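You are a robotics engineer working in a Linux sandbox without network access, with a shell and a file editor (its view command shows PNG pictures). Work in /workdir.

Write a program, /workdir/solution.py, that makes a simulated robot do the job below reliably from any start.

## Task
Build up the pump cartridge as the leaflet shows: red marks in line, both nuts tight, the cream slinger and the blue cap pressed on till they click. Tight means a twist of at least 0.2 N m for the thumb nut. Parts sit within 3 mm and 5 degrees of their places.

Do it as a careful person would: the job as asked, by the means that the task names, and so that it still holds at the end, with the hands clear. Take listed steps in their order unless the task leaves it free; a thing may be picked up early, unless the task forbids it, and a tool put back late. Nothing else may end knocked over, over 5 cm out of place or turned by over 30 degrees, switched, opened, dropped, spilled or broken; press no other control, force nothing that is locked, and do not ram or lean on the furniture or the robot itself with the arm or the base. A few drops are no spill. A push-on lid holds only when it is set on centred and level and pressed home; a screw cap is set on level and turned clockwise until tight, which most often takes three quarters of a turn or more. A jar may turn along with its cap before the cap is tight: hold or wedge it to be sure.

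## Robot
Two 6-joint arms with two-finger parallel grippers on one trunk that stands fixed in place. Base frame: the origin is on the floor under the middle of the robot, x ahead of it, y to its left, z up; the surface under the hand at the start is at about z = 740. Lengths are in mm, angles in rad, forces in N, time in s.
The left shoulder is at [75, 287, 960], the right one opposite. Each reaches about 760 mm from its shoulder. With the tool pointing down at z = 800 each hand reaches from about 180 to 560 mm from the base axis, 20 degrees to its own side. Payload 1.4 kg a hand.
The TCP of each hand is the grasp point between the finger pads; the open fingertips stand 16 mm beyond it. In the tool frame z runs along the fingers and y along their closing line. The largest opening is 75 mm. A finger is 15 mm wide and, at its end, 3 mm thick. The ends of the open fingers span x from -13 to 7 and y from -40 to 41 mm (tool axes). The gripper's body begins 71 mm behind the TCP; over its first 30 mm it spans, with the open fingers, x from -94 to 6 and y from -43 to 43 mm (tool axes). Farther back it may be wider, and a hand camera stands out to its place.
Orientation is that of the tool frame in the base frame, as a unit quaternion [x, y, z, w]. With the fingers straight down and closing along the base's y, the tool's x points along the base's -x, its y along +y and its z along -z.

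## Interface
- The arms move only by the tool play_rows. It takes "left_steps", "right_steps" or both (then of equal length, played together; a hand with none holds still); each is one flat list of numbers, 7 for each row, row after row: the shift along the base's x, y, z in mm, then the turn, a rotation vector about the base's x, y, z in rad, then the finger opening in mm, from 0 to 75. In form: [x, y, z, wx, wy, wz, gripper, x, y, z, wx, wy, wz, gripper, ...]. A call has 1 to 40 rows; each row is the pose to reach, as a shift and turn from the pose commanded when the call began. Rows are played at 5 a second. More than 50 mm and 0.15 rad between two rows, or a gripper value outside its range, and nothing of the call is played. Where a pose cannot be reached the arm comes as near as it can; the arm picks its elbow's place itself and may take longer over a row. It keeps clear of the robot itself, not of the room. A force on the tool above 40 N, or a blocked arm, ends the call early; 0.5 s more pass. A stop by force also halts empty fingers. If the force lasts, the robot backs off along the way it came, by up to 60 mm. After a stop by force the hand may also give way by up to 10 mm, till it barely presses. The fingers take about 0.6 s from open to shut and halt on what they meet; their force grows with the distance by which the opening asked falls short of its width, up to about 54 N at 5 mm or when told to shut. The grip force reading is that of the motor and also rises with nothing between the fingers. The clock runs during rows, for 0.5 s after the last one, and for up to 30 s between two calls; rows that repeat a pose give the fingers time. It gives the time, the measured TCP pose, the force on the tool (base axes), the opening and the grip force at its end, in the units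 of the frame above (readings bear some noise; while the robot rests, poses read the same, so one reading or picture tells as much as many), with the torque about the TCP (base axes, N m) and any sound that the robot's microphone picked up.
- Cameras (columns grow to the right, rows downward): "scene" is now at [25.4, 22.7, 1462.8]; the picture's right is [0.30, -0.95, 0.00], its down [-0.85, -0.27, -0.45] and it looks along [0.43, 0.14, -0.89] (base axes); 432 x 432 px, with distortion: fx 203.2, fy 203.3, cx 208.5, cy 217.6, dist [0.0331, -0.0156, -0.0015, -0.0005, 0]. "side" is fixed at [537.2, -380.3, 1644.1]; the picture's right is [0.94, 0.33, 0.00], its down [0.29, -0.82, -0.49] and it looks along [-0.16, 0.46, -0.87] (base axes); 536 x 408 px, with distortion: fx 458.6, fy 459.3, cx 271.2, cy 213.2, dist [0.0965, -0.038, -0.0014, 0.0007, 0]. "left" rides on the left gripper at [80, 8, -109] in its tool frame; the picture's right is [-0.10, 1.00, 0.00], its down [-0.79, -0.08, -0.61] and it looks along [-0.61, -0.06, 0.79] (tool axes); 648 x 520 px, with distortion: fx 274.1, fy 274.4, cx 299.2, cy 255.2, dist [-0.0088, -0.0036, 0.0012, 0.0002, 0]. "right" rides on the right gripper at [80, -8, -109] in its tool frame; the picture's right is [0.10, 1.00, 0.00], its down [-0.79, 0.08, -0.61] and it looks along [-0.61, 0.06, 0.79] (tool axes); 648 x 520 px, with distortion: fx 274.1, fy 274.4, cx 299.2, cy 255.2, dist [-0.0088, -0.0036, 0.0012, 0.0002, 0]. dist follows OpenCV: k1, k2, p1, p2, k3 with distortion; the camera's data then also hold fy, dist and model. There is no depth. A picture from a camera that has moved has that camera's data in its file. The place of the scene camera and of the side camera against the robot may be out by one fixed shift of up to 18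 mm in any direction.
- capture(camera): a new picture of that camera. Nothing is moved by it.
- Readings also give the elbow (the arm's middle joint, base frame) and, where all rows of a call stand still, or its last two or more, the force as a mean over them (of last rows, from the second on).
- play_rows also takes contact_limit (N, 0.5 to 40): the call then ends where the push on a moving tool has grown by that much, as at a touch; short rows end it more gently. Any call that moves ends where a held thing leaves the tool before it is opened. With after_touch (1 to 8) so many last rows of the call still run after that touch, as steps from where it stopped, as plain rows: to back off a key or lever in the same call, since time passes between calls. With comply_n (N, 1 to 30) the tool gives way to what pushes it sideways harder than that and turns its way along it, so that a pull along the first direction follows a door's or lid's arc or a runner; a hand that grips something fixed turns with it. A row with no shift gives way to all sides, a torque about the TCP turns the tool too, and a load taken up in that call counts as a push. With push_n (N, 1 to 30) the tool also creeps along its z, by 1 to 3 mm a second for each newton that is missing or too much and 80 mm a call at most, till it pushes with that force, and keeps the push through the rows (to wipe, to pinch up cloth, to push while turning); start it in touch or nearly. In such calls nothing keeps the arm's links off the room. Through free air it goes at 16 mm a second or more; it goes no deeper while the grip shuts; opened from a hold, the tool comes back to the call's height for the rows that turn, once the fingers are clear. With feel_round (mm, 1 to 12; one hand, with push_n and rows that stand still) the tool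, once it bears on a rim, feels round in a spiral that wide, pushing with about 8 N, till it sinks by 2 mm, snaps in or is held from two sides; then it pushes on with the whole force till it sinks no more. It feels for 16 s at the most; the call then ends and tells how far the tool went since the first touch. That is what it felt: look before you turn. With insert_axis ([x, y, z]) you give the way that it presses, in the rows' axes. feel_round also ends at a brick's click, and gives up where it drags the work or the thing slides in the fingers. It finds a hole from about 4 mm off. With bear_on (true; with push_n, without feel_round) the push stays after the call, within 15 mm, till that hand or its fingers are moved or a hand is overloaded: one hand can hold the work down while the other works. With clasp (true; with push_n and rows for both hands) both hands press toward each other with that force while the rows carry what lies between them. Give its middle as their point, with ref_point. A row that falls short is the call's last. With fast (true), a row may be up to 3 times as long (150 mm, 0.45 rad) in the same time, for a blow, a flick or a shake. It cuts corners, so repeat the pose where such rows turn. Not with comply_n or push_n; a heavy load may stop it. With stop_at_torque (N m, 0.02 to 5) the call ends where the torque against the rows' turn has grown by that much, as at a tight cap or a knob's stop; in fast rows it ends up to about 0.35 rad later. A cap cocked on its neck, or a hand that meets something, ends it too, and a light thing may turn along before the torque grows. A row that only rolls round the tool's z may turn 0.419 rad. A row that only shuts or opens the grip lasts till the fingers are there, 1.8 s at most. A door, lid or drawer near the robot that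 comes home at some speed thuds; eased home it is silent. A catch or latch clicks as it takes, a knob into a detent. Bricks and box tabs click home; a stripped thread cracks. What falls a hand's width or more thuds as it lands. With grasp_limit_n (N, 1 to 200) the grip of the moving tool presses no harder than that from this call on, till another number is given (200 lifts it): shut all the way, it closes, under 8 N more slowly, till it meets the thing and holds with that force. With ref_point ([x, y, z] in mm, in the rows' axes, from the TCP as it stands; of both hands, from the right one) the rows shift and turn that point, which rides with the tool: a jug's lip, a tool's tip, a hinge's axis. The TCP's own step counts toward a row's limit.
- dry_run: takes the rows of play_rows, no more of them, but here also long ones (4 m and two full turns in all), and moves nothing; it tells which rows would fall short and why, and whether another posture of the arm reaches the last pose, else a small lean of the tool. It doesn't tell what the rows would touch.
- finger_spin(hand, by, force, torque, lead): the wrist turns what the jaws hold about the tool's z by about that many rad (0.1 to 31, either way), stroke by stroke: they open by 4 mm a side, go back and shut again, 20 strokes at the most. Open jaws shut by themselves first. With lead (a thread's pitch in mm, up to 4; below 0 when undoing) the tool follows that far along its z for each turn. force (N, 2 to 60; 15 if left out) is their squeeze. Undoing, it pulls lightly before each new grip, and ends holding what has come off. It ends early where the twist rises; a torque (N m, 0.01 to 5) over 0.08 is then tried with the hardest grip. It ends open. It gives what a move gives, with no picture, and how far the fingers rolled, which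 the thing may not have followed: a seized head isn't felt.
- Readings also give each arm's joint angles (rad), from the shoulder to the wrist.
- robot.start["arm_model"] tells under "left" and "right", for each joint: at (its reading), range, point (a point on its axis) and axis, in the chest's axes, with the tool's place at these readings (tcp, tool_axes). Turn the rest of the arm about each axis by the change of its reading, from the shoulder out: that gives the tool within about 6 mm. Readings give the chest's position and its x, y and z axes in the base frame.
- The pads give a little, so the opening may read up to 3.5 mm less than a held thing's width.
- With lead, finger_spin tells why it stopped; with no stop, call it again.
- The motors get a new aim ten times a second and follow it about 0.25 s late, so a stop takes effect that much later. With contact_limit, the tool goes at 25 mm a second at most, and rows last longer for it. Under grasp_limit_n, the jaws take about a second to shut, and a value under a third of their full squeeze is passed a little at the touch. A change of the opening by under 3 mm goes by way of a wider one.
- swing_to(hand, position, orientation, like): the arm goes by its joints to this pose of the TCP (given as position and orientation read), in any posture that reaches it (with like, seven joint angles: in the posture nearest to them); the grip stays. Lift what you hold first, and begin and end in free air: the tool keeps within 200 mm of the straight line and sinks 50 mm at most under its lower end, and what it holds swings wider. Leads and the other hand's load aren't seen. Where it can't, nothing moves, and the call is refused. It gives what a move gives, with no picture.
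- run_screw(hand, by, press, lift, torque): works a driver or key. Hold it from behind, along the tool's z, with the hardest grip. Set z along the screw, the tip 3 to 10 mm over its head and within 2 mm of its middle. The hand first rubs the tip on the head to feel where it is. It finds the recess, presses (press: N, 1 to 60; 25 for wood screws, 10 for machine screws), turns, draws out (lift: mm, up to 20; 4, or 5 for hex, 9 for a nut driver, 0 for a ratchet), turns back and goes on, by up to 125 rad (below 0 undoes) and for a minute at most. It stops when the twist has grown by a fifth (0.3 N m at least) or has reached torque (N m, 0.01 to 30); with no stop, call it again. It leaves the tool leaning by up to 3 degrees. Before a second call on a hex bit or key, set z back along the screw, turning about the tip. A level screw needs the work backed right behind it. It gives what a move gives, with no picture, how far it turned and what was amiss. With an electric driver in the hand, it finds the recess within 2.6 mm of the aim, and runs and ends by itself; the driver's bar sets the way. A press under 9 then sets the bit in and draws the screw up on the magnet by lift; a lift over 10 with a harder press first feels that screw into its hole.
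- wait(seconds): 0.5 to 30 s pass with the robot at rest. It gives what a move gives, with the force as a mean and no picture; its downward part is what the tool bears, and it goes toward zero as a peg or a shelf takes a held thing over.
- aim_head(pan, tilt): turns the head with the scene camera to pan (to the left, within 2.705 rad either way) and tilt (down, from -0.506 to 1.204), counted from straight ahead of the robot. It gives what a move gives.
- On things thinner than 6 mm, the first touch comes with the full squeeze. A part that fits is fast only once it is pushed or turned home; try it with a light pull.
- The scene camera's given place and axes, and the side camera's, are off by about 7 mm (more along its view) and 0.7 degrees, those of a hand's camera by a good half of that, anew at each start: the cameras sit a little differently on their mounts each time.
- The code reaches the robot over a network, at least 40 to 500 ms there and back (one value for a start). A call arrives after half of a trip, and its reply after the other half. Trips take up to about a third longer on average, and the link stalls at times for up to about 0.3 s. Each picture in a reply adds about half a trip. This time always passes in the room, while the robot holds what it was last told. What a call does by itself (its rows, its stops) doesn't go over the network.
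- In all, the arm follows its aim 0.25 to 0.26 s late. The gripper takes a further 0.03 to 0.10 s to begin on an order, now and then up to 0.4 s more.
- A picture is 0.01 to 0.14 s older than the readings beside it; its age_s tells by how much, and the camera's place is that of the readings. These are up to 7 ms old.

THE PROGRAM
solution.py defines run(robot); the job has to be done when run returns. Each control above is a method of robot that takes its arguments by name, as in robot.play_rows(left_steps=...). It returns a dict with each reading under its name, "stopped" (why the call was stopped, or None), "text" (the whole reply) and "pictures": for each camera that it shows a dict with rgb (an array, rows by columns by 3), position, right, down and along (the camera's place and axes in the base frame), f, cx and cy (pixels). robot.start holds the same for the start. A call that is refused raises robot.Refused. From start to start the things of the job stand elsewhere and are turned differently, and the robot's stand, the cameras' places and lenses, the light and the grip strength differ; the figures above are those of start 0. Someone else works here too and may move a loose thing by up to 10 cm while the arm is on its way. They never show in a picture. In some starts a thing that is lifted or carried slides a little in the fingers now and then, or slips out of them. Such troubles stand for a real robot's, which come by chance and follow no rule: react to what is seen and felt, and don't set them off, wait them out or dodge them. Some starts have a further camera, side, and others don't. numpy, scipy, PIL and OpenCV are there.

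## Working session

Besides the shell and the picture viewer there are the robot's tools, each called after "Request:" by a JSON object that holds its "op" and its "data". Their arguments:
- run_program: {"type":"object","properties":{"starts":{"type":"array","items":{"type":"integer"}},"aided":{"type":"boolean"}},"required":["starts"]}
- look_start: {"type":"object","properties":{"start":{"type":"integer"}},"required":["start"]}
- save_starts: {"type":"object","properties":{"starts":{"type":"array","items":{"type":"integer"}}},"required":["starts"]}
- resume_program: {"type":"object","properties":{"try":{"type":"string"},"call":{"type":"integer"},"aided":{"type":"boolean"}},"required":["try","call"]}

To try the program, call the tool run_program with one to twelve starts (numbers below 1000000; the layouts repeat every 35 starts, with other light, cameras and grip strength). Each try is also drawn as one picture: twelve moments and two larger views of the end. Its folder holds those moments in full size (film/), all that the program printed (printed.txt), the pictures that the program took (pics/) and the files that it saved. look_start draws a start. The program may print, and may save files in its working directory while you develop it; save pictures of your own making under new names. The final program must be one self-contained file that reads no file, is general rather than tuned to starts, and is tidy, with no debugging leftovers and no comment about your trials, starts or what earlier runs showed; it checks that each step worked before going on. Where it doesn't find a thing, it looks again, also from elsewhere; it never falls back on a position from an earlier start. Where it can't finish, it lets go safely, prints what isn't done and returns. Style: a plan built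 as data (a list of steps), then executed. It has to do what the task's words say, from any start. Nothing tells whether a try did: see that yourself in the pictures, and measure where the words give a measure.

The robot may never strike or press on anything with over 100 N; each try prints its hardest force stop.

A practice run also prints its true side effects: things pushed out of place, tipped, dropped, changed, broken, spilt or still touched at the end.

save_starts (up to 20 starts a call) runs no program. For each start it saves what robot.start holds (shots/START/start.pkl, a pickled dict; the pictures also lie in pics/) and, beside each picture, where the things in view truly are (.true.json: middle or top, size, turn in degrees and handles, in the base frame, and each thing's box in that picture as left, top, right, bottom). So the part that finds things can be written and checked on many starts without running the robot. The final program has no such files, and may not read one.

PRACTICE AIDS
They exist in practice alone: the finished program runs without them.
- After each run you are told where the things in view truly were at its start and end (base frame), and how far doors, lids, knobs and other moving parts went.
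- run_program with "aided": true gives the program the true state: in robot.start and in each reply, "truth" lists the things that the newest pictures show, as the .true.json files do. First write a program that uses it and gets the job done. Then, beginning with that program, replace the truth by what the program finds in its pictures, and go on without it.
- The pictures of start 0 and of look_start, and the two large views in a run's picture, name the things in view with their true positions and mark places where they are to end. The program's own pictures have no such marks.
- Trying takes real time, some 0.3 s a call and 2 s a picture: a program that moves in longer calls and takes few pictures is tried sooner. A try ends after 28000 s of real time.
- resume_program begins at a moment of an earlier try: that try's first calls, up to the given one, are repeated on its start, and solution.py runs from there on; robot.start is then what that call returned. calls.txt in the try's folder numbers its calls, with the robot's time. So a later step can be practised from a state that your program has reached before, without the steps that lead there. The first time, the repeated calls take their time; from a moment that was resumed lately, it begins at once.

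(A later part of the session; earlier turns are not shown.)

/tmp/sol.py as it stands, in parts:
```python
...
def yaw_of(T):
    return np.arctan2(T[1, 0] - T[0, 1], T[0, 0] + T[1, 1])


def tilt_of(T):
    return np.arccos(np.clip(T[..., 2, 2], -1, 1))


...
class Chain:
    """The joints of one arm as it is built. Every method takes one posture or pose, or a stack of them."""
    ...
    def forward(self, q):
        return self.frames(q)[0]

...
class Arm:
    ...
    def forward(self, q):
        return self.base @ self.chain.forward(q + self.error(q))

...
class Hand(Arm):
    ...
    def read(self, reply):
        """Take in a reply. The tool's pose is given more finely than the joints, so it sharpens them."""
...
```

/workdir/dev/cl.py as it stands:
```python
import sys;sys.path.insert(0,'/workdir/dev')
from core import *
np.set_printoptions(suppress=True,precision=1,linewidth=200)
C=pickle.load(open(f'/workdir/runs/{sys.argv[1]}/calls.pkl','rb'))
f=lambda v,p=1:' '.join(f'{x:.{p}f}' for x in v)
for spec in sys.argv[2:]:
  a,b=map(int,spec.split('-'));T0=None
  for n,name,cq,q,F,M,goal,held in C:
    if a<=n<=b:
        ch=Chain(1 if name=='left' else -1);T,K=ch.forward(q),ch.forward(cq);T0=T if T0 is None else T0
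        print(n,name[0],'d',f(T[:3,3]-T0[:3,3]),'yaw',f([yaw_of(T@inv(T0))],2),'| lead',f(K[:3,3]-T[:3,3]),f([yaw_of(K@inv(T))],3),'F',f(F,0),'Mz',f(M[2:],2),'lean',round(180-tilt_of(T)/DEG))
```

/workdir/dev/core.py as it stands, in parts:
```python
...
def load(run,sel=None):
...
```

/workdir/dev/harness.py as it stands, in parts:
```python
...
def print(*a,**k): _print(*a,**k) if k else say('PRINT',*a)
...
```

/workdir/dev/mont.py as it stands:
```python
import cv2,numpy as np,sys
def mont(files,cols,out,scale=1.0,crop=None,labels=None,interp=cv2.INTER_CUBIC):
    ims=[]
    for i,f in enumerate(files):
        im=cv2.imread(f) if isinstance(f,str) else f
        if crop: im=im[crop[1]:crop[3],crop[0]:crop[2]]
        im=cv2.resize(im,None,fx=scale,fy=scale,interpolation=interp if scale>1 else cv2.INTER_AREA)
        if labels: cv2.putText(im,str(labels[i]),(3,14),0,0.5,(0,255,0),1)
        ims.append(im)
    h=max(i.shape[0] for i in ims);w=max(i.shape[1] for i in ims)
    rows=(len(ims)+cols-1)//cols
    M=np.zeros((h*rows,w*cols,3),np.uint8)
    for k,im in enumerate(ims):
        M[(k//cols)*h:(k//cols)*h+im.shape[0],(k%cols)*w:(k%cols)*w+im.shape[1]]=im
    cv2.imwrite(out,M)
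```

```bash
cd /workdir/dev; python cl.py 033_start181 462-575 | cut -c1-120 | awk 'NR<=62 || NR>=85'; ./lg 033_start181 440 470 'stroke|thread|lower|nut'
```

```text
462 l d 0.0 0.0 0.0 yaw 0.00 | lead -1.0 -1.7 5.9 0.008 F 5 -2 0 Mz -0.06 lean 8
463 l d -0.4 2.6 2.4 yaw 0.01 | lead -0.6 -4.3 3.5 -0.005 F -2 0 0 Mz -0.02 lean 8
464 l d -0.0 3.3 3.4 yaw -3.12 | lead -0.5 -3.4 3.5 -0.016 F 7 -2 3 Mz 0.07 lean 7
465 l d -0.2 -0.4 0.4 yaw 0.01 | lead -0.9 -1.2 5.1 0.002 F 7 0 0 Mz -0.02 lean 8
466 l d -0.1 5.0 0.5 yaw -3.11 | lead -0.4 -5.1 6.0 -0.019 F -0 -0 -0 Mz 0.05 lean 6
467 l d -0.8 0.3 -1.0 yaw 0.01 | lead -0.3 -1.9 6.0 0.002 F 8 -2 2 Mz 0.00 lean 8
468 l d 0.2 7.3 -0.9 yaw -3.11 | lead -0.7 -7.4 6.9 -0.023 F -1 1 -0 Mz 0.05 lean 6
469 l d -0.2 -0.0 -0.5 yaw 0.00 | lead -0.9 -1.6 5.0 0.006 F 6 -2 -0 Mz -0.01 lean 8
470 l d 0.2 6.1 -0.1 yaw -3.12 | lead -0.7 -6.3 5.5 -0.017 F 7 -1 0 Mz 0.02 lean 6
471 l d -0.3 0.9 -2.4 yaw 0.00 | lead -0.8 -2.6 6.4 0.007 F -2 -1 -1 Mz -0.01 lean 8
472 l d -1.4 2.5 1.3 yaw 0.01 | lead 0.3 -4.1 2.7 -0.006 F -1 0 -0 Mz -0.01 lean 8
473 l d 0.2 4.6 1.9 yaw -3.11 | lead -0.5 -4.6 2.9 -0.021 F -2 -0 0 Mz 0.09 lean 7
474 l d -0.4 1.7 -3.2 yaw 0.01 | lead -0.5 -3.2 6.5 0.000 F -5 0 0 Mz -0.03 lean 8
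475 l d 0.1 5.2 -2.0 yaw -3.12 | lead -0.4 -5.2 6.3 -0.018 F 7 -2 1 Mz 0.09 lean 7
476 l d -0.4 0.8 -2.5 yaw 0.00 | lead -0.5 -2.4 5.3 0.007 F 5 -0 0 Mz -0.04 lean 8
477 l d 0.1 5.0 -2.3 yaw -3.11 | lead -0.4 -5.0 6.1 -0.019 F -1 -1 0 Mz 0.10 lean 7
478 l d 0.6 -0.1 -3.3 yaw 0.00 | lead -1.4 -1.4 5.7 0.006 F 4 -1 -0 Mz -0.03 lean 8
479 l d 0.2 6.4 -3.1 yaw -3.12 | lead -0.5 -6.4 6.4 -0.017 F -2 -1 -1 Mz 0.08 lean 6
480 l d -1.3 -0.5 -4.3 yaw 0.00 | lead 0.4 -1.1 6.2 0.006 F 7 -1 0 Mz -0.01 lean 8
481 l d -0.3 2.6 -0.9 yaw 0.01 | lead -0.6 -4.1 2.7 -0.004 F 0 -1 1 Mz -0.02 lean 8
482 l d -0.5 4.1 -0.8 yaw -3.12 | lead 0.1 -4.1 3.5 -0.012 F -6 1 -2 Mz 0.04 lean 7
483 l d -0.8 0.7 -3.8 yaw 0.00 | lead -0.2 -2.2 5.1 0.005 F 8 -0 0 Mz -0.04 lean 8
484 l d 0.1 5.3 -3.3 yaw -3.10 | lead -0.5 -5.3 5.5 -0.031 F 6 -2 1 Mz 0.15 lean 7
485 l d -0.3 2.1 -5.0 yaw 0.01 | lead -0.7 -3.5 5.8 0.001 F 8 -2 0 Mz -0.03 lean 8
486 l d -0.7 0.9 -5.6 yaw -0.09 | lead 0.0 -0.0 0.0 -0.000 F 3 0 1 Mz -0.10 lean 8
487 l d -1.3 -0.3 -5.6 yaw -0.10 | lead -2.0 -1.2 -0.0 -0.041 F -1 0 -0 Mz 0.14 lean 8
488 l d -1.7 -0.9 -5.6 yaw -0.12 | lead -2.8 -1.6 0.0 -0.048 F 0 1 0 Mz 0.20 lean 8
489 l d -1.8 -1.0 -5.6 yaw -0.14 | lead -3.7 -2.4 0.0 -0.052 F 0 1 -0 Mz 0.25 lean 8
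490 l d -2.0 -1.0 -5.7 yaw -0.15 | lead -4.1 -3.0 0.1 -0.051 F -2 0 1 Mz 0.22 lean 8
491 l d -1.6 1.8 -7.8 yaw 0.02 | lead 1.0 1.1 5.1 -0.009 F -2 0 -1 Mz 0.00 lean 8
492 l d -0.8 3.4 -2.6 yaw 0.02 | lead 0.2 -0.5 -0.1 -0.013 F -2 -0 -0 Mz 0.05 lean 8
493 l d -0.0 3.4 -2.5 yaw -0.14 | lead -0.0 0.0 0.0 0.000 F 2 -0 1 Mz -0.17 lean 8
494 l d -0.5 2.5 -2.7 yaw -0.15 | lead -2.4 -1.8 0.2 -0.050 F 2 -0 2 Mz 0.16 lean 8
495 l d -0.5 2.5 -2.8 yaw -0.16 | lead -3.5 -2.9 0.3 -0.060 F 3 -0 1 Mz 0.20 lean 8
496 l d -0.7 2.5 -2.8 yaw -0.18 | lead -4.3 -3.7 0.4 -0.064 F 5 1 0 Mz 0.25 lean 8
497 l d -0.8 2.4 -2.8 yaw -0.19 | lead -4.8 -4.2 0.4 -0.069 F 2 0 -0 Mz 0.23 lean 8
498 l d -0.7 1.5 -7.7 yaw 0.02 | lead 0.1 1.4 5.1 -0.014 F 4 -0 1 Mz -0.07 lean 8
499 l d -0.8 2.5 -2.0 yaw 0.03 | lead 0.2 0.3 -0.6 -0.021 F -0 0 0 Mz -0.04 lean 8
500 l d -0.4 3.1 -2.8 yaw -0.02 | lead 0.0 -0.0 0.0 0.000 F 4 1 1 Mz -0.27 lean 9
501 l d -0.9 2.0 -2.9 yaw -0.05 | lead -3.0 -2.2 0.1 -0.044 F 4 1 2 Mz 0.04 lean 9
502 l d -1.0 1.7 -2.9 yaw -0.07 | lead -4.6 -3.6 0.2 -0.060 F 1 2 -0 Mz 0.08 lean 9
503 l d -1.3 2.0 -2.9 yaw -0.10 | lead -5.9 -5.3 0.2 -0.069 F 0 2 0 Mz 0.18 lean 9
504 l d -1.4 2.6 -5.2 yaw 0.04 | lead 0.8 0.3 2.6 -0.027 F -0 -0 -0 Mz -0.03 lean 9
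505 l d -0.5 1.6 -1.8 yaw 0.04 | lead -0.1 1.3 -0.9 -0.025 F -0 -1 1 Mz 0.03 lean 8
506 l d -0.9 -0.3 -1.8 yaw -0.16 | lead -0.0 0.0 0.0 0.000 F 3 0 1 Mz -0.25 lean 8
507 l d -1.4 -0.9 -2.1 yaw -0.17 | lead -2.8 -2.4 0.3 -0.059 F -2 0 -0 Mz 0.19 lean 8
508 l d -1.4 -1.0 -2.0 yaw -0.18 | lead -3.8 -3.2 0.3 -0.065 F 3 -0 2 Mz 0.19 lean 8
509 l d -1.5 -1.2 -2.1 yaw -0.20 | lead -4.7 -3.8 0.4 -0.072 F 3 0 1 Mz 0.23 lean 8
510 l d -1.7 -1.3 -2.1 yaw -0.22 | lead -5.3 -4.4 0.4 -0.069 F 0 1 0 Mz 0.26 lean 8
511 l d -0.4 -0.5 -5.0 yaw 0.03 | lead -0.2 3.4 2.4 -0.015 F 7 -1 0 Mz -0.06 lean 8
512 l d -1.2 3.0 -3.1 yaw 0.04 | lead 0.6 -0.1 0.4 -0.026 F -0 -0 -1 Mz -0.01 lean 9
513 l d -0.4 2.3 -2.6 yaw 0.00 | lead 0.0 0.0 -0.0 0.000 F 4 1 1 Mz -0.28 lean 8
514 l d -1.1 1.0 -2.9 yaw -0.02 | lead -2.8 -2.1 0.4 -0.047 F 1 1 0 Mz 0.12 lean 8
515 l d -1.0 1.0 -2.9 yaw -0.05 | lead -4.2 -3.4 0.4 -0.052 F 2 0 2 Mz 0.12 lean 8
516 l d -0.3 2.8 -1.8 yaw 0.03 | lead -0.3 0.1 -0.9 -0.014 F 0 -0 0 Mz -0.02 lean 8
517 l d -1.5 1.5 -4.1 yaw 0.03 | lead 0.9 1.4 1.5 -0.019 F 0 -1 -0 Mz 0.02 lean 9
518 l d -1.2 -0.2 -3.9 yaw -0.17 | lead 0.0 -0.0 0.0 0.000 F 1 2 1 Mz -0.11 lean 8
519 l d -1.6 -1.0 -3.9 yaw -0.18 | lead -2.2 -1.6 -0.0 -0.050 F -1 0 -0 Mz 0.07 lean 8
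520 l d -1.7 -1.0 -3.8 yaw -0.19 | lead -3.7 -3.0 -0.1 -0.067 F 3 -0 1 Mz 0.26 lean 8
521 l d -1.7 -1.1 -3.8 yaw -0.20 | lead -4.3 -3.5 -0.0 -0.071 F 2 0 -0 Mz 0.21 lean 8
522 l d -1.9 -1.3 -3.8 yaw -0.22 | lead -5.0 -4.0 -0.1 -0.072 F 1 -0 2 Mz 0.26 lean 8
523 l d -0.3 0.9 -6.0 yaw 0.02 | lead -0.3 2.0 3.3 -0.013 F 4 -1 2 Mz -0.07 lean 8
546 l d -0.7 2.2 -2.9 yaw 0.01 | lead 0.0 -0.0 -0.0 0.000 F 1 0 1 Mz -0.18 lean 9
547 l d -1.1 1.0 -3.2 yaw -0.00 | lead -2.6 -1.7 0.3 -0.053 F -0 -0 -0 Mz 0.18 lean 8
548 l d -1.2 1.1 -3.2 yaw -0.01 | lead -3.6 -2.8 0.4 -0.068 F 1 0 -0 Mz 0.26 lean 8
549 l d -1.4 0.9 -3.2 yaw -0.02 | lead -4.0 -3.2 0.4 -0.067 F -2 0 -1 Mz 0.26 lean 8
550 l d -1.2 1.0 -3.0 yaw -0.03 | lead -4.9 -3.8 0.2 -0.068 F 2 1 0 Mz 0.30 lean 8
551 l d -1.1 3.2 -3.6 yaw 0.03 | lead 0.5 -0.3 1.0 -0.017 F -1 0 0 Mz -0.01 lean 9
552 l d -0.6 2.4 -1.5 yaw 0.03 | lead -0.1 0.5 -1.1 -0.021 F -2 0 -1 Mz 0.04 lean 8
553 l d -0.3 2.4 -1.4 yaw 0.02 | lead -0.3 0.5 -1.5 -0.022 F -1 -1 0 Mz 0.03 lean 8
554 l d 1.2 2.0 29.8 yaw 0.02 | lead -1.2 0.6 -1.7 -0.017 F -2 0 0 Mz 0.01 lean 8
555 l d -236.6 69.8 97.6 yaw -1.42 | lead -1.1 0.1 0.4 -0.022 F 2 -0 0 Mz 0.02 lean 1
556 l d 0.7 2.5 26.0 yaw 0.01 | lead -1.0 0.6 0.9 -0.019 F 1 -1 0 Mz 0.01 lean 8
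558 l d -0.8 1.8 -0.9 yaw 0.01 | lead -0.1 -0.5 -0.3 -0.019 F -6 2 -0 Mz 0.00 lean 8
559 l d 14.6 -9.4 1.8 yaw -1.97 | lead -0.0 0.0 0.0 0.000 F -3 0 -0 Mz -0.02 lean 11
560 l d 13.4 -9.2 2.9 yaw -1.97 | lead 1.2 -0.2 -1.2 -0.000 F -2 2 0 Mz 0.00 lean 11
561 l d 10.3 -8.4 30.1 yaw -1.97 | lead 3.4 -0.7 2.7 -0.001 F 0 -0 -1 Mz -0.02 lean 11
562 l d -239.6 71.6 98.1 yaw -1.43 | lead 1.9 -1.8 0.2 0.002 F 2 -0 0 Mz 0.00 lean 1
563 l d -1.2 5.5 27.3 yaw 0.02 | lead 0.9 -2.9 -0.0 -0.008 F -7 1 -1 Mz 0.02 lean 8
565 l d -2.2 2.9 -2.6 yaw 0.00 | lead 1.6 -2.8 1.2 -0.006 F 0 -0 -0 Mz 0.02 lean 8
566 l d 18.9 -0.9 1.2 yaw -1.61 | lead 0.0 0.0 0.0 0.000 F -1 -0 -0 Mz -0.03 lean 12
567 l d 17.0 -1.4 2.2 yaw -1.60 | lead 1.9 0.5 -1.0 -0.004 F -1 -0 0 Mz -0.04 lean 11
568 l d 14.1 -1.2 33.0 yaw -1.60 | lead 3.3 -0.2 -0.9 0.000 F -4 1 -0 Mz -0.02 lean 11
569 l d -240.5 70.3 98.1 yaw -1.43 | lead 2.8 -0.5 0.2 0.005 F 2 -0 1 Mz -0.01 lean 1
570 l d -3.6 2.7 27.4 yaw 0.01 | lead 3.2 -0.1 -0.1 -0.003 F 7 -1 1 Mz -0.02 lean 7
572 l d -1.3 1.8 -2.9 yaw 0.00 | lead 3.6 -0.8 0.8 -0.004 F 0 0 -0 Mz 0.00 lean 8
573 l d 18.8 -1.2 1.1 yaw -1.64 | lead -0.0 0.0 0.0 -0.000 F -1 0 0 Mz -0.04 lean 11
574 l d 16.9 -0.8 1.4 yaw -1.65 | lead 1.9 -0.4 -0.3 0.002 F -1 -0 -0 Mz -0.02 lean 11
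575 l d 13.8 -0.2 32.0 yaw -1.65 | lead 3.5 -0.5 -0.7 0.001 F -3 0 -1 Mz 0.00 lean 10
 442 see l thumb nut q=0.69 n=196 d=143 [-0.1 0.2 -0.2 -0.4 -0.5 0]
 446 see r thumb nut q=0.57 n=165 d=194 [-0.3 -0.7 0 -1.3 0.6 0]
 446 see l thumb nut q=0.51 n=196 d=143 [0 0.1 0 0.2 0.2 0.1]
 448 lower [-0.4 -2.3 6.6] lean 6 left 
 451 start_thread 6.9 
 454 stroke left 6.5 3.1 [1.4s]
 454 stroke right -4.5 0.8 
 457 see l thumb nut q=0.63 n=245 d=166 [-0.4 -0.4 -0.7 -0.1 0 -0.1]
```

```bash
cd /workdir/dev; cat > t61.py <<'E'
from core import *
import re
for d in sorted(glob.glob('/workdir/runs/03[03]*')):
    C=pickle.load(open(d+'/calls.pkl','rb'));byn={c[0]:c for c in C};log=open(d+'/log.txt').read();out=[];last=0
    for l in log.split('\n'):
        if 'torque grew' in l or 'held thing left' in l: last=int(l[:4])
        if 'is_tight' in l:
            n=int(l[:4]);a=last if n-last<=4 else n-1;s=[]
            ch=Chain(1 if byn[n][1]=='left' else -1)
            for k in range(a+1,n+1):
                s.append(f"{byn[k][5][2]*100:.0f}/{-1000*yaw_of(ch.forward(byn[k][3])@inv(ch.forward(byn[k-1][3]))):.0f}")
            if 'True' in l: out.append(f"[{byn[a][5][2]*100:.0f} "+' '.join(s)+f" o{l.split()[-1]} L{180-tilt_of(ch.forward(byn[n][3]))/DEG:.0f}]")
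            else: out.append('.')
    print(d[-3:],''.join(out))
E
python t61.py; head -c 1500 ../runs/033_start181/calls.txt; sed -n '486,492p' ../runs/033_start181/calls.txt | cut -c1-300
```

```text
143 ..........[-28 23/10 30/7 28/9 32/10 o[0.0s] L9]..[-14 14/8 26/6 31/14 o[0.0s] L4]
144 ....[-21 15/9 22/11 28/12 32/14 o[0.0s] L3]..[5 20/7 21/6 33/15 o[0.0s] L3]
149 .[-19 18/12 29/16 28/2 31/12 o[0.0s] L7]...[-7 28/7 27/2 39/5 o[0.0s] L2]
152 ....[-19 23/8 27/6 33/10 o[0.0s] L4].[-8 10/10 21/18 23/15 38/16 o[0.0s] L5]
155 
156 
158 ....[-2 20/5 27/8 27/5 31/8 o[0.0s] L1]....[-17 17/8 29/8 24/8 33/12 o[0.0s] L8]
162 .....[-26 9/9 27/12 25/10 33/12 o[0.0s] L3]....[-17 20/12 23/8 30/8 32/11 o[0.0s] L2]
163 ...[-33 24/10 27/9 32/10 o[0.0s] L3]....[-1 29/5 31/3 o[0.0s] L3]
168 .....[-15 17/7 27/5 28/5 33/8 o[0.0s] L2]...[-17 13/9 21/14 24/14 37/13 o[0.0s] L2]
171 
174 ...[-31 21/9 26/5 32/8 o[0.0s] L3]..[-22 35/7 o[0.0s] L9]
176 .......[8 18/6 19/3 33/5 o[0.0s] L39]....[2 16/4 22/4 28/8 44/5 o[0.1s] L24]
177 .....[-7 17/7 24/6 25/8 31/12 o[0.0s] L2]..[-9 24/10 26/9 28/10 33/10 o[0.0s] L6]
180 .....[-5 14/6 29/9 30/8 32/9 o[0.0s] L3]...[-55 23/13 23/2 37/6 o[0.0s] L3]
181 ..................[-21 11/6 23/18 27/13 31/11 o[0.0s] L0]
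182 ....[-4 15/8 28/10 39/11 o[0.0s] L4]..[-17 12/7 24/15 29/11 31/10 o[0.0s] L3]
183 .......[-3 23/8 30/6 33/7 o[0.0s] L10].....[-22 19/9 21/8 31/13 o[0.0s] L10]
185 ...[-5 22/12 32/13 o[0.0s] L6]..[-15 6/6 22/18 23/12 39/12 o[0.1s] L4]
186 ...[-6 23/5 34/2 o[0.0s] L1]...[-19 20/11 26/9 28/12 31/10 o[0.0s] L15]
188 ....[-7 16/7 30/10 34/11 o[0.0s] L2]....[-32 23/12 28/8 33/9 o[0.0s] L2]
189 .....[2 16/6 21/6 31/9 o[0.0s] L2]...[-29 20/9 32/10 o[0.0s] L6]
192 .......................
194 ...[-13 11/9 26/10 29/10 32/9 o[0.0s] L2]........[-9 15/10 25/8 31/14 o[0.0s] L2]
1 2.2 s play_rows
2 5.4 s play_rows
3 5.8 s capture
4 8.6 s play_rows
5 9.0 s capture
6 11.6 s play_rows
7 12.1 s capture
8 14.7 s play_rows
9 15.1 s capture
10 17.9 s play_rows
11 18.3 s capture
12 20.9 s play_rows
13 21.4 s capture
14 24.0 s play_rows
15 24.4 s capture
16 27.2 s play_rows
17 27.7 s capture
18 30.7 s play_rows
19 31.1 s capture
20 33.1 s play_rows
21 35.1 s play_rows
22 35.5 s capture
23 38.5 s play_rows
24 38.9 s capture
25 41.5 s play_rows
26 41.9 s capture
27 44.5 s play_rows
28 45.0 s capture
29 47.7 s play_rows
30 48.1 s capture
31 50.9 s play_rows
32 51.4 s capture
33 54.6 s play_rows
34 89.5 s play_rows
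35 90.0 s capture
36 94.2 s play_rows
37 94.6 s capture
38 98.8 s play_rows
39 99.2 s capture
40 122.1 s play_rows
41 122.6 s capture
42 127.8 s play_rows
43 128.2 s capture
44 131.4 s play_rows
45 131.9 s capture
46 142.7 s play_rows
47 143.1 s capture
48 148.6 s play_rows
49 149.0 s capture
50 152.4 s play_rows
51 152.8 s capture
52 162.2 s play_rows
53 162.6 s capture
54 169.1 s play_rows
55 169.6 s capture
56 173.7 s play_rows
57 174.1 s capture
58 188.4 s play_rows
59 188.8 s capture
60 194.2 s play_rows
61 194.8 s capture
62 198.9 s play_rows
63 199.4 s capture
64 214.3 s play_rows
65 214.8 s capture
66 219.6 s play_rows
67 220.0 s capture
68 224.5 s play_rows
69 226.8 s play_rows
70 229.0 s play_rows
71 233.1 s play_rows
72 233.5 s capture
73 238.5 s play_rows
74 242.9 s play_rows
75 243.4 s capture
76 244.1 s capture
77 249.2 s play_rows
78 252486 1509.2 s play_rows
487 1510.9 s play_rows
488 1512.7 s play_rows
489 1514.5 s play_rows
490 1516.2 s play_rows
491 1517.8 s play_rows
492 1521.3 s play_rows
```

```bash
cd /workdir/dev; cat ed.py; W=200 ./lg 033_start192 808 965 | grep -v 'settle\|back_off' | cut -c1-200
```

```text
def sub(f,a,b):
    import glob
    f=glob.glob(f'/workdir/src/{f}_*.py')[0] if len(f)==1 else f
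    s=open(f).read();assert s.count(a)==1,(f,a,s.count(a));open(f,'w').write(s.replace(a,b))
def swap(f,name,new):
    """replace a top-level def/class or a method by new text"""
    import glob,ast
    f=glob.glob(f'/workdir/src/{f}_*.py')[0];s=open(f).read();n=ast.parse(s)
    for p in name.split('.'): n,=[x for x in n.body if getattr(x,'name','')==p]
    L=s.split('\n');a=min([n.lineno]+[d.lineno for d in n.decorator_list])
    open(f,'w').write('\n'.join(L[:a-1]+(new.strip('\n').split('\n') if new else [])+L[n.end_lineno+(0 if new else 1 if '.' in name else 2):]))
 808 !! play_rows None ['heard: snap']
 809 bear_down 1 [-1.2 -0.8 1] 
 813 see l stand q=0.59 n=469 d=186 [-0.5 1 0.6 0 0 0.2]
 813 see l end cover q=0.67 n=641 d=164 [0.2 0 -0.3 0.1 0 -0.1]
 813 see l bearing bush q=0.65 n=137 d=160 [-0.1 -0.1 0.1 0 0 0]
 814 see r stand q=0.61 n=907 d=274 [0 -0.2 0 0 0 -0.1]
 814 see r end cover q=0.66 n=415 d=257 [0 0 -0.2 0 0 0]
 814 see r bearing bush q=0.77 n=115 d=254 [-0.1 -0.1 0.2 0 0 0.1]
 814 inspect [0.46 -0.7] [813, 814] [] 
 814 ==== checkpoint 18 slinger real 3093s cpu 252s
 814 choose_grip blue cap at [456 168 740] cost 0.05 left w=14.0 lean=0 [1.5s]
 817 see l stand q=0.49 n=1284 d=177 [-1.4 1.8 0.4 0.2 0.2 0]
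 817 see l parts tray q=0.58 n=967 d=311 [1.7 -0.1 1.1 -0.2 -0.1 0.1]
 817 see l blue cap q=0.02 n=117 d=186 [0 0 0 0 0 0]
 817 PRINT trying again: the blue cap is not where it was
 819 find_nested blue cap 0 
 821 see l stand q=0.36 n=836 d=187 [0 0 0 0 0 0]
 821 see l parts tray q=0.70 n=974 d=299 [0.6 0.2 0.3 0 0 0]
 823 see l stand q=0.47 n=332 d=176 [0.4 -0.5 0 0 0 -0.1]
 823 see l parts tray q=0.62 n=842 d=370 [0.5 0.2 0 0 0 0.1]
 825 see l stand q=0.48 n=1210 d=272 [0.4 -0.5 -0.8 0.1 0.1 -0.1]
 825 see l parts tray q=0.62 n=206 d=114 [-0.2 -0.9 0.6 -0.1 0 -0.1]
 825 close_looks [456 168 755] 73.8 [821, 823, 825] [1.1s]
 825 identify [500 137.5 775] blue cap 0.15 tilt 100 proof 0 
 827 see l stand q=0.00 n=0 d=169 [0 0 0 0 0 0]
 827 see l parts tray q=0.71 n=736 d=317 [1.7 1.4 -0.2 0 -0.1 0.3]
 829 see l stand q=0.58 n=1066 d=222 [0.3 -0.3 -0.4 0 0 -0.1]
 829 see l parts tray q=0.53 n=145 d=161 [-0.1 -0.1 0.1 0 0 0]
 831 see l stand q=0.66 n=298 d=155 [0.1 0.2 0.2 0.1 0 0]
 831 see l parts tray q=0.67 n=608 d=258 [0.1 0 0.1 0 0 0]
 831 close_looks [500 138 775] 13.8 [827, 829, 831] [1.2s]
 831 identify [517.5 135 749] blue cap 0.62 tilt 0 proof 0 
 833 see l stand q=0.53 n=827 d=376 [-0.6 1.4 -0.5 0.4 0.2 -0.3]
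 833 see l parts tray q=0.79 n=468 d=458 [1.1 0 1 -0.1 -0.1 0.2]
 835 see l stand q=0.66 n=951 d=240 [-0.1 1.7 -0.1 0.1 0.1 0.3]
 835 see l parts tray q=0.76 n=470 d=561 [0.4 0.2 -0.6 0.1 0 0]
 837 see l stand q=0.63 n=681 d=366 [0.4 1.4 1.2 0.2 0 -0.1]
 837 see l parts tray q=0.61 n=736 d=360 [-0.7 -0.4 0.6 0 0 0]
 837 close_looks [456 168 755] 233.8 [833, 835, 837] 
 837 identify [520 135 749] blue cap 0.69 tilt 0 proof 0 
 837 seek blue cap [(array([511., 135., 752]), 0)] true [] [5.1s]
 837 choose_grip blue cap at [511 135 740] cost 0.04 left w=14.0 lean=0 [1.6s]
 839 see l stand q=0.46 n=754 d=225 [0 0.1 0.5 -0.1 0 0.1]
 839 see l parts tray q=0.64 n=571 d=234 [0.7 0 0.1 0 0 0.1]
 839 see l blue cap q=0.74 n=117 d=186 [3.3 -2.7 0 0 0 1.5]
 841 see l stand q=0.38 n=782 d=216 [0 0 0 0 0 0]
 841 see l parts tray q=0.62 n=530 d=213 [-0.1 0 0 0 -0.1 -0.1]
 841 see l blue cap q=0.59 n=141 d=163 [0 -0.4 -0.5 0 0 0.8]
 843 close_on 13.1 of 14.0 
 846 see l stand q=0.50 n=655 d=228 [0.3 2.5 -0.3 0.2 0 0.2]
 846 see l end cover q=0.78 n=573 d=196 [0.2 0 -0.1 0 0.1 -0.1]
 846 see l blue cap q=0.69 n=89 d=148 [0.5 -0.8 -1 -2.9 -0.4 -0.1]
 850 see r stand q=0.65 n=261 d=261 [0.4 -1 -0.9 -0.1 0.1 -0.2]
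 850 see r end cover q=0.57 n=261 d=250 [0.4 0.3 -0.7 -0.1 -0.1 0]
 850 see r blue cap q=0.28 n=89 d=235 [0 0 0 0 0 0]
 850 see l stand q=0.59 n=505 d=196 [-0.5 -0.6 0 -0.1 0.1 0]
 850 see l end cover q=0.61 n=581 d=164 [0 -0.1 0.2 0 0 0]
 850 see l blue cap q=0.42 n=70 d=148 [0.1 0 -0.3 0.3 -0.2 0]
 850 line_up [1.1s]
 852 tap 9 aim [0 0] [0.2 -0.9 8] [0.4 0.6 8] F [-3.5 0.1 1] 
 854 tap 9 aim [-0.3 0.3] [-0.3 0.8 8] [0.2 0.9 7.9] F [-0.5 0 2.5] 
 856 tap 9 aim [-0.3 -0.3] [0.4 -0.7 8] [1 -1.2 8] F [-1 -0.1 2.3] 
 858 tap 9 aim [-0.6 0] [-0.5 0.9 7.8] [-0.2 1.2 8] F [-2 -0.6 0.1] 
 860 tap 9 aim [-0.9 -0.3] [-1.5 -0.2 7.7] [-0.6 0.4 8] F [-1.2 0.3 1.4] 
 862 tap 9 aim [0.9 0] [1 0.1 7.8] [1.7 0.1 8] F [1.6 0.2 2.2] 
 864 tap 9 aim [-0.6 -0.6] [-0.6 -0.6 8.3] [0.1 -0.2 8] F [-0.6 -0.3 0.9] 
 866 tap 9 aim [-0.6 -1.5] [-0.4 -1.7 8] [0.3 -1 7.7] F [0.9 -0.6 3] 
 868 tap 9 aim [1.2 1.2] [0.7 1.4 7.7] [1.5 1.7 7.7] F [0.8 -0.9 1.3] 
 870 tap 9 aim [-1.5 0.6] [-1 -1.1 7.6] [-0.4 -0.7 8.2] F [2.3 0.6 0.6] 
 870 lower TROUBLE the blue cap does not go in
 870 PRINT trying again: the blue cap does not go in
 873 choose_grip blue cap at [322 170 740] cost 0.03 left w=14.0 lean=0 
 873 choose_grip blue cap at [392 126 740] cost 0.03 left w=14.0 lean=0 [1.1s]
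 873 choose_grip blue cap at [351 561 755] cost 0.03 left w=14.0 lean=0 
 873 choose_grip blue cap at [352 474 755] cost 0.03 left w=14.0 lean=0 
 879 set_down [322 168 773] 
 879 find_nested blue cap 0 
 885 close_looks [323 169 755] 73.8 [881, 883, 885] [1.3s]
 885 identify [325 165 749] blue cap 0.59 tilt 0 proof 0 
 885 identify [320 205 762] blue cap 0.12 tilt 0 proof 0 
 887 see l stand q=0.00 n=0 d=158 [0 0 0 0 0 0]
 889 see l stand q=0.47 n=892 d=275 [-0.1 0.5 0 -0.2 0 0.1]
 891 see l stand q=0.57 n=295 d=189 [-0.9 -1.3 -0.5 -0.1 0.2 -0.1]
 891 close_looks [320 205 762] 13.8 [887, 889, 891] [1.6s]
 891 identify [325 167.5 749] blue cap 0.62 tilt 0 proof 0 
 891 seek blue cap [(array([324., 170., 752]), 0)] true [] [4.7s]
 891 choose_grip blue cap at [324 170 740] cost 0.04 left w=14.0 lean=0 
 893 see l blue cap q=0.71 n=117 d=186 [-3.1 -3.6 -0.2 -0.1 0 1.1]
 895 see l blue cap q=0.61 n=139 d=161 [-1 -0.6 -0.4 0 0 -0.6]
 897 close_on 12.7 of 14.0 
 900 see l stand q=0.49 n=658 d=225 [-0.9 1.6 -0.3 0.1 0.1 0.3]
 900 see l end cover q=0.73 n=507 d=194 [0.1 -0.1 -0.2 0 0.1 0]
 900 see l blue cap q=0.63 n=84 d=147 [0.2 -1.1 -0.7 -3 0.3 0]
 904 see r stand q=0.56 n=814 d=277 [-1.7 0.5 1.3 0 -0.2 0]
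 904 see r end cover q=0.68 n=435 d=257 [0.2 -0.2 -0.2 0.1 0.1 0]
 904 see r blue cap q=0.23 n=68 d=226 [0 0 0 0 0 0]
 904 see l stand q=0.60 n=504 d=196 [-0.2 -1.1 0.1 -0.1 0 0]
 904 see l end cover q=0.59 n=590 d=164 [0 -0.2 0.2 0.1 0 0]
 904 see l blue cap q=0.27 n=80 d=147 [0 0 0 0 0 0]
 904 line_up [1.5s]
 906 tap 9 aim [0 0] [-0.5 -0.2 7.9] [0.6 0 8] F [0.5 0.1 2] 
 908 tap 9 aim [0 0.3] [0.8 0.5 8] [1.4 0.6 8.1] F [-0.3 0.3 2] 
 910 tap 9 aim [-0.3 0] [-0.2 -0.4 8.3] [0.4 0.2 8] F [-1.1 -0.7 0.7] 
 912 tap 9 aim [-0.6 0.9] [-0.2 1.5 8] [0.2 2.8 7.9] F [-4.5 0.2 0.2] 
 914 tap 9 aim [-0.9 0.3] [-0.9 0.2 8] [0 1 7.8] F [1 -0.6 2.9] 
 916 tap 9 aim [0.3 -1.2] [-0.5 -0.7 7.9] [0.2 -0.3 8.2] F [-1 -0.1 0.9] 
 918 tap 9 aim [0.9 -1.2] [0.3 -0.7 7.9] [1.2 -0.8 7.9] F [-1.3 0.7 0.6] 
 920 tap 9 aim [-1.5 0.6] [-1.6 0.6 7.8] [-0.7 -0.1 7.7] F [-1.3 0.1 2.2] 
 922 tap 9 aim [0.3 -1.8] [0.7 -0.9 7.7] [1.3 -1.1 7.7] F [-0.5 -0.4 1.9] 
 924 tap 9 aim [-1.2 -1.5] [-0.9 -1.7 7.8] [-0.5 -1.8 8] F [0.2 -0.7 1.2] 
 924 lower TROUBLE the blue cap does not go in
 924 PRINT trying again: the blue cap does not go in
 930 see l stand q=0.50 n=634 d=227 [-1 1.6 -0.4 0 0.1 0.2]
 930 see l end cover q=0.79 n=576 d=195 [0.1 -0.1 0.1 0.1 0.1 -0.1]
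 930 see l blue cap q=0.65 n=82 d=148 [0 -0.4 -0.5 -0.3 0 -0.1]
 934 see r stand q=0.61 n=837 d=259 [-1.5 0.7 1 0.1 0 0]
 934 see r end cover q=0.67 n=425 d=244 [-0.1 0.1 -0.2 0 -0.1 0]
 934 see r blue cap q=0.28 n=80 d=216 [0.5 -1.4 -1.2 0.1 0 0.1]
 934 see l stand q=0.62 n=503 d=196 [0.4 -1.3 0.4 -0.2 -0.1 0]
 934 see l end cover q=0.59 n=588 d=164 [0.1 -0.2 -0.1 0.1 0.1 0]
 934 see l blue cap q=0.30 n=82 d=150 [0.1 0.5 -0.3 0.6 0 0.1]
 934 line_up [1.5s]
 936 tap 9 aim [0 0] [-0.7 -0.1 5.7] [-0.2 0.1 6.1] F [-2 -0.9 -0.4] 
 936 lower [-0.2 0.1 6.1] lean 4 left 
 941 bear_down 1 [4.3 -1 1.2] 
 947 see l stand q=0.53 n=666 d=221 [-0.5 0.6 0.2 0 0 0.2]
 953 bear_down 1 [-0.4 -1.4 2.6] 
 954 press 
 956 see l stand q=0.57 n=841 d=228 [-0.1 0.3 1.3 0 -0.1 0.2]
 962 bear_down 1 [0.3 0 4.6] 
 963 press 
 963 GAVE UP blue cap Trouble('the blue cap does not click')
 964 ==== checkpoint 19 blue cap real 3636s cpu 280s
 964 choose_grip red valve at [568 106 740] cost 0.80 left w=14.0 lean=7 [2.7s]
```

```bash
cd /workdir/dev; cat show.py; ls ../runs/033_start192/d | grep jpg | awk '$1>"0844" && $1<"0960"' | tr '\n' ' '; python show.py '033*192' 846 849 850 903 904 933 934 947 956 -b 110 -s 4 -c 3 -p 475 243 845
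```

```text
"""show.py run n1 n2 ... [-b box] [-s scale] [-f] : dumps with overlays"""
from core import *
import argparse
a=argparse.ArgumentParser();a.add_argument('run');a.add_argument('n',type=int,nargs='+');a.add_argument('-b',type=int,default=0);a.add_argument('-s',type=float,default=1);a.add_argument('-c',type=int,default=3);a.add_argument('-r',action='store_true');a.add_argument('-p',type=float,nargs=3);a=a.parse_args()
ims=[]
for n in a.n:
    p=dump(a.run,n);th,name,c=p.things,p.name,p.c
    B=[] if a.r else [(KINDS[k].shape,T) for k,T in th if k!='leaflet' and apply(inv(p.T),T[:3,3])[2]>10 and (p.shows(p.pixels(T[:3,3]),-200))]
    im=draw(p,B,a.s,(a.p or c) if a.b else None,a.b);cv2.putText(im,f'{n} {name}',(4,14),0,.5,(0,255,255),1);ims.append(im)
while len(ims)%a.c and len(ims)>a.c: ims.append(ims[0]*0)
cv2.imwrite('/workdir/v/a.png',np.vstack([np.hstack(ims[i:i+a.c]) for i in range(0,len(ims),a.c)]))
0846.jpg 0849.jpg 0850.jpg 0881.jpg 0883.jpg 0885.jpg 0887.jpg 0889.jpg 0891.jpg 0893.jpg 0895.jpg 0900.jpg 0903.jpg 0904.jpg 0930.jpg 0933.jpg 0934.jpg 0947.jpg 0956.jpg 
```

View /workdir/v/a.png

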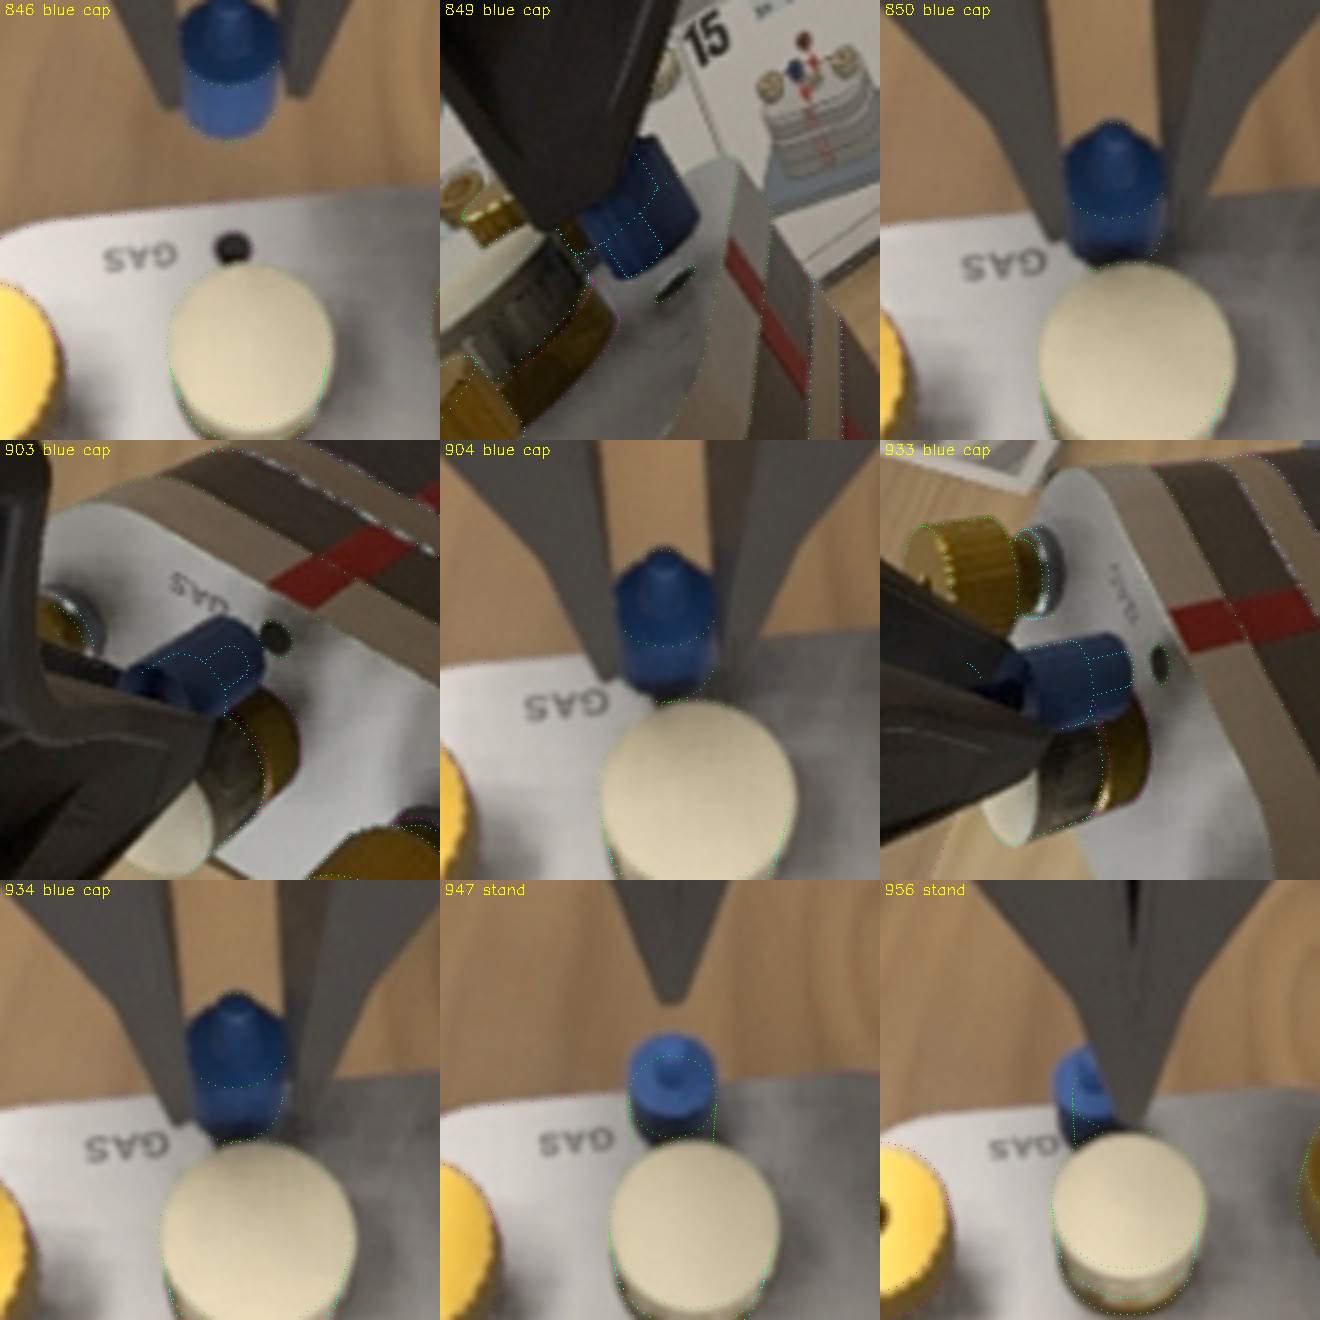

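```bash
cd /workdir/dev; W=170 ./lg 033_start176 75 133 | grep -v 'back_off\|tray q' | cut -c1-170; python cl.py 033_start176 78-100
```

```text
 75 see r stand q=0.56 n=1375 d=251 [-0.5 0.5 -0.3 -0.3 0.1 -0.2]
 75 close_looks [595 -5 749] 13.0 [71, 73, 75] [1.1s]
 75 identify [597.5 -5 749] short vane 0.42 tilt 0 proof 0 [1.8s]
 75 identify [445 95 749] short vane 0.53 tilt 0 proof 0 [1.4s]
 75 found 24
 75 ==== checkpoint survey real 566s cpu 86s
 75 plan_slide [-130 -30 0] ['short vane'] [3.7s]
 78 see l stand q=0.60 n=842 d=229 [1.3 -0.4 0.3 -0.1 0 -0.3]
 78 see l short vane q=0.48 n=102 d=187 [0 0.1 0 0 0 0.1]
 80 see l stand q=0.58 n=672 d=214 [-0.1 -0.2 0.9 -0.1 0.1 0]
 80 see l short vane q=0.58 n=118 d=162 [0 0 -0.1 0 0 -0.7]
 82 close_on 2.9 of 4.0 
 89 set_down [423 347 780] 
 89 plan_slide [-130 -30 0] [] [3.7s]
 92 see l stand q=0.70 n=1224 d=214 [4.6 -1 -0.6 0.5 -0.2 -0.3]
 92 see l stand q=0.68 n=1220 d=213 [0.1 0 -0.1 0 0 0]
 94 see l stand q=0.68 n=1237 d=213 [0.6 -0.1 -1.4 -0.1 0 -0.1]
 94 see l stand q=0.67 n=1233 d=213 [0.2 -0.1 -0.3 0 0 0]
 96 !! play_rows stopped in row 4 (left hand): the force on the tool passed its limit at 40 N (the readings are from after the stop); the commanded pose is now the measur
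 96 close_on TROUBLE stopped in row 4 (left hand): the force on the tool passed its limit at 40 N (the readings are from after the stop); the commanded pose is now the me
 96 slide_stand TROUBLE stopped in row 4 (left hand): the force on the tool passed its limit at 40 N (the readings are from after the stop); the commanded pose is now the
 96 PRINT trying again: stopped in row 4 (left hand): the force on the tool passed its limit at 40 N (the readings are from after the stop); the commanded pose is now the
 98 plan_slide [-130 -20 0] [] [3.5s]
 100 see l stand q=0.66 n=1438 d=210 [-0.3 -0.9 0.3 -1 -0.7 0]
 100 see l stand q=0.66 n=1438 d=210 [0 0 0 0 0 0]
 102 see l stand q=0.65 n=1572 d=196 [-2 2 -0.6 0.2 0.1 0.3]
 102 see l stand q=0.65 n=1572 d=197 [0 0 0 0 0 0]
 105 close_on TROUBLE the fingers, 21.2 mm apart, missed the stand
 105 slide_stand TROUBLE the fingers, 21.2 mm apart, missed the stand
 105 PRINT trying again: the fingers, 21.2 mm apart, missed the stand
 109 see l stand q=0.58 n=1367 d=282 [0 -1.5 0.2 0.3 0.3 -0.2]
 111 see l stand q=0.64 n=1427 d=253 [-0.7 1.6 1 0.4 0.2 -0.2]
 111 close_looks [563 100 738] 240 [109, 111] 
 111 identify [560 102.5 753] stand 0.68 tilt 1 proof 0 
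 111 see l stand q=0.63 n=1429 d=252 [-0.2 -2 -0.4 -0.1 -0.2 0]
 111 seek_stand [563 101 795] -78 true [([566.0, 100.0, 794.0], -79.0, 0)] [1.6s]
 111 plan_slide [-130 -30 0] [] [3.6s]
 113 see l stand q=0.71 n=1514 d=179 [0.1 0.1 1.5 1 0.5 0]
 113 see l stand q=0.71 n=1512 d=179 [0 0 0 0 0 0]
 115 see l stand q=0.67 n=1467 d=160 [-2.2 0.4 -0.4 0 0.2 0.2]
 115 see l stand q=0.67 n=1468 d=160 [0 0 0 0 0 0]
 118 close_on TROUBLE the fingers, 21.9 mm apart, missed the stand
 118 slide_stand TROUBLE the fingers, 21.9 mm apart, missed the stand
 118 PRINT trying again: the fingers, 21.9 mm apart, missed the stand
 122 see l stand q=0.69 n=1349 d=259 [2 -1.1 -2.5 -0.2 -0.2 0]
 124 see l stand q=0.63 n=1353 d=279 [-1.5 0.8 0.6 -0.6 -0.4 0.4]
 124 close_looks [563 102 741] 240 [122, 124] 
 124 identify [560 102.5 753] stand 0.63 tilt 1 proof 0 
 124 see l stand q=0.66 n=1358 d=279 [-0.2 0.3 -0.3 0.1 0.2 -0.2]
 124 seek_stand [562 101 795] -79 true [([566.0, 100.0, 794.0], -79.0, 0)] [1.7s]
 124 plan_slide [-130 -30 0] [] [3.6s]
 126 see l stand q=0.69 n=1145 d=212 [3.3 -0.4 -0.1 0.6 -0.2 0]
 126 see l stand q=0.67 n=1141 d=212 [0.1 0 -0.1 0 0 0]
 128 see l stand q=0.68 n=1159 d=213 [0.9 -0.4 -1.5 -0.1 -0.1 0]
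 128 see l stand q=0.67 n=1156 d=212 [0.2 -0.1 -0.3 0 0 0]
 131 close_on TROUBLE the fingers, 21.9 mm apart, missed the stand
 131 slide_stand TROUBLE the fingers, 21.9 mm apart, missed the stand
 131 GAVE UP stand the fingers, 21.9 mm apart, missed the stand
 131 ==== checkpoint stand real 723s cpu 113s
 133 see l stand q=0.66 n=1570 d=242 [-4.1 1.7 0 0.1 0.2 0.3]
79 l d 0.0 0.0 0.0 yaw 0.00 | lead 0.3 -0.0 0.1 0.002 F 0 -0 0 Mz -0.01 lean 2
81 l d -0.4 -0.0 -18.0 yaw -0.01 | lead 0.6 -0.0 1.1 0.001 F 1 0 -1 Mz -0.02 lean 2
82 l d -0.2 -0.0 -17.1 yaw -0.01 | lead 0.5 -0.1 0.5 0.001 F -2 0 0 Mz 0.00 lean 2
83 l d -1.2 1.2 8.2 yaw -0.01 | lead 1.7 -0.8 5.3 0.002 F 1 0 -1 Mz -0.01 lean 2
84 l d -22.1 261.5 55.6 yaw 2.18 | lead 0.3 0.1 -0.2 -0.000 F -0 -1 -0 Mz 0.03 lean 2
85 l d -22.0 262.2 0.9 yaw 2.18 | lead 0.3 -0.1 -0.2 0.001 F -1 -0 0 Mz 0.02 lean 2
86 l d -20.9 262.4 -4.3 yaw 2.18 | lead -0.9 -0.3 -5.1 0.001 F -1 -1 3 Mz -0.01 lean 2
87 l d -20.9 262.1 -3.8 yaw 2.18 | lead 0.4 0.2 -0.4 0.001 F 0 -1 0 Mz 0.00 lean 2
88 l d -20.9 262.2 -3.8 yaw 2.18 | lead 0.4 0.2 -0.4 0.001 F 0 0 1 Mz -0.05 lean 2
89 l d -21.4 261.4 33.2 yaw 2.18 | lead 1.0 0.7 3.2 0.000 F -1 -0 -1 Mz -0.02 lean 2
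91 l d 104.3 64.4 76.7 yaw -1.77 | lead 1.9 -22.4 -15.0 -0.036 F -3 3 4 Mz -0.01 lean 11
93 l d 105.0 63.8 74.8 yaw -1.79 | lead 3.6 -28.5 -45.5 -0.047 F -4 2 13 Mz -0.07 lean 12
95 l d 106.4 63.5 72.6 yaw -1.81 | lead 6.7 -31.7 -67.6 -0.046 F -8 4 19 Mz -0.12 lean 11
96 l d 110.5 61.1 62.3 yaw -1.80 | lead -0.0 0.0 0.0 0.000 F -0 -1 0 Mz 0.01 lean 11
97 l d 117.0 58.7 124.4 yaw -1.79 | lead -6.3 3.2 -12.0 -0.000 F 5 -2 -0 Mz 0.04 lean 11
98 l d -147.1 198.8 185.9 yaw 0.36 | lead -1.7 1.1 -8.9 0.004 F 2 -0 1 Mz -0.03 lean 1
99 l d 94.8 52.8 80.6 yaw -1.79 | lead 10.7 -14.6 -20.4 -0.024 F -5 3 3 Mz 0.02 lean 9
```

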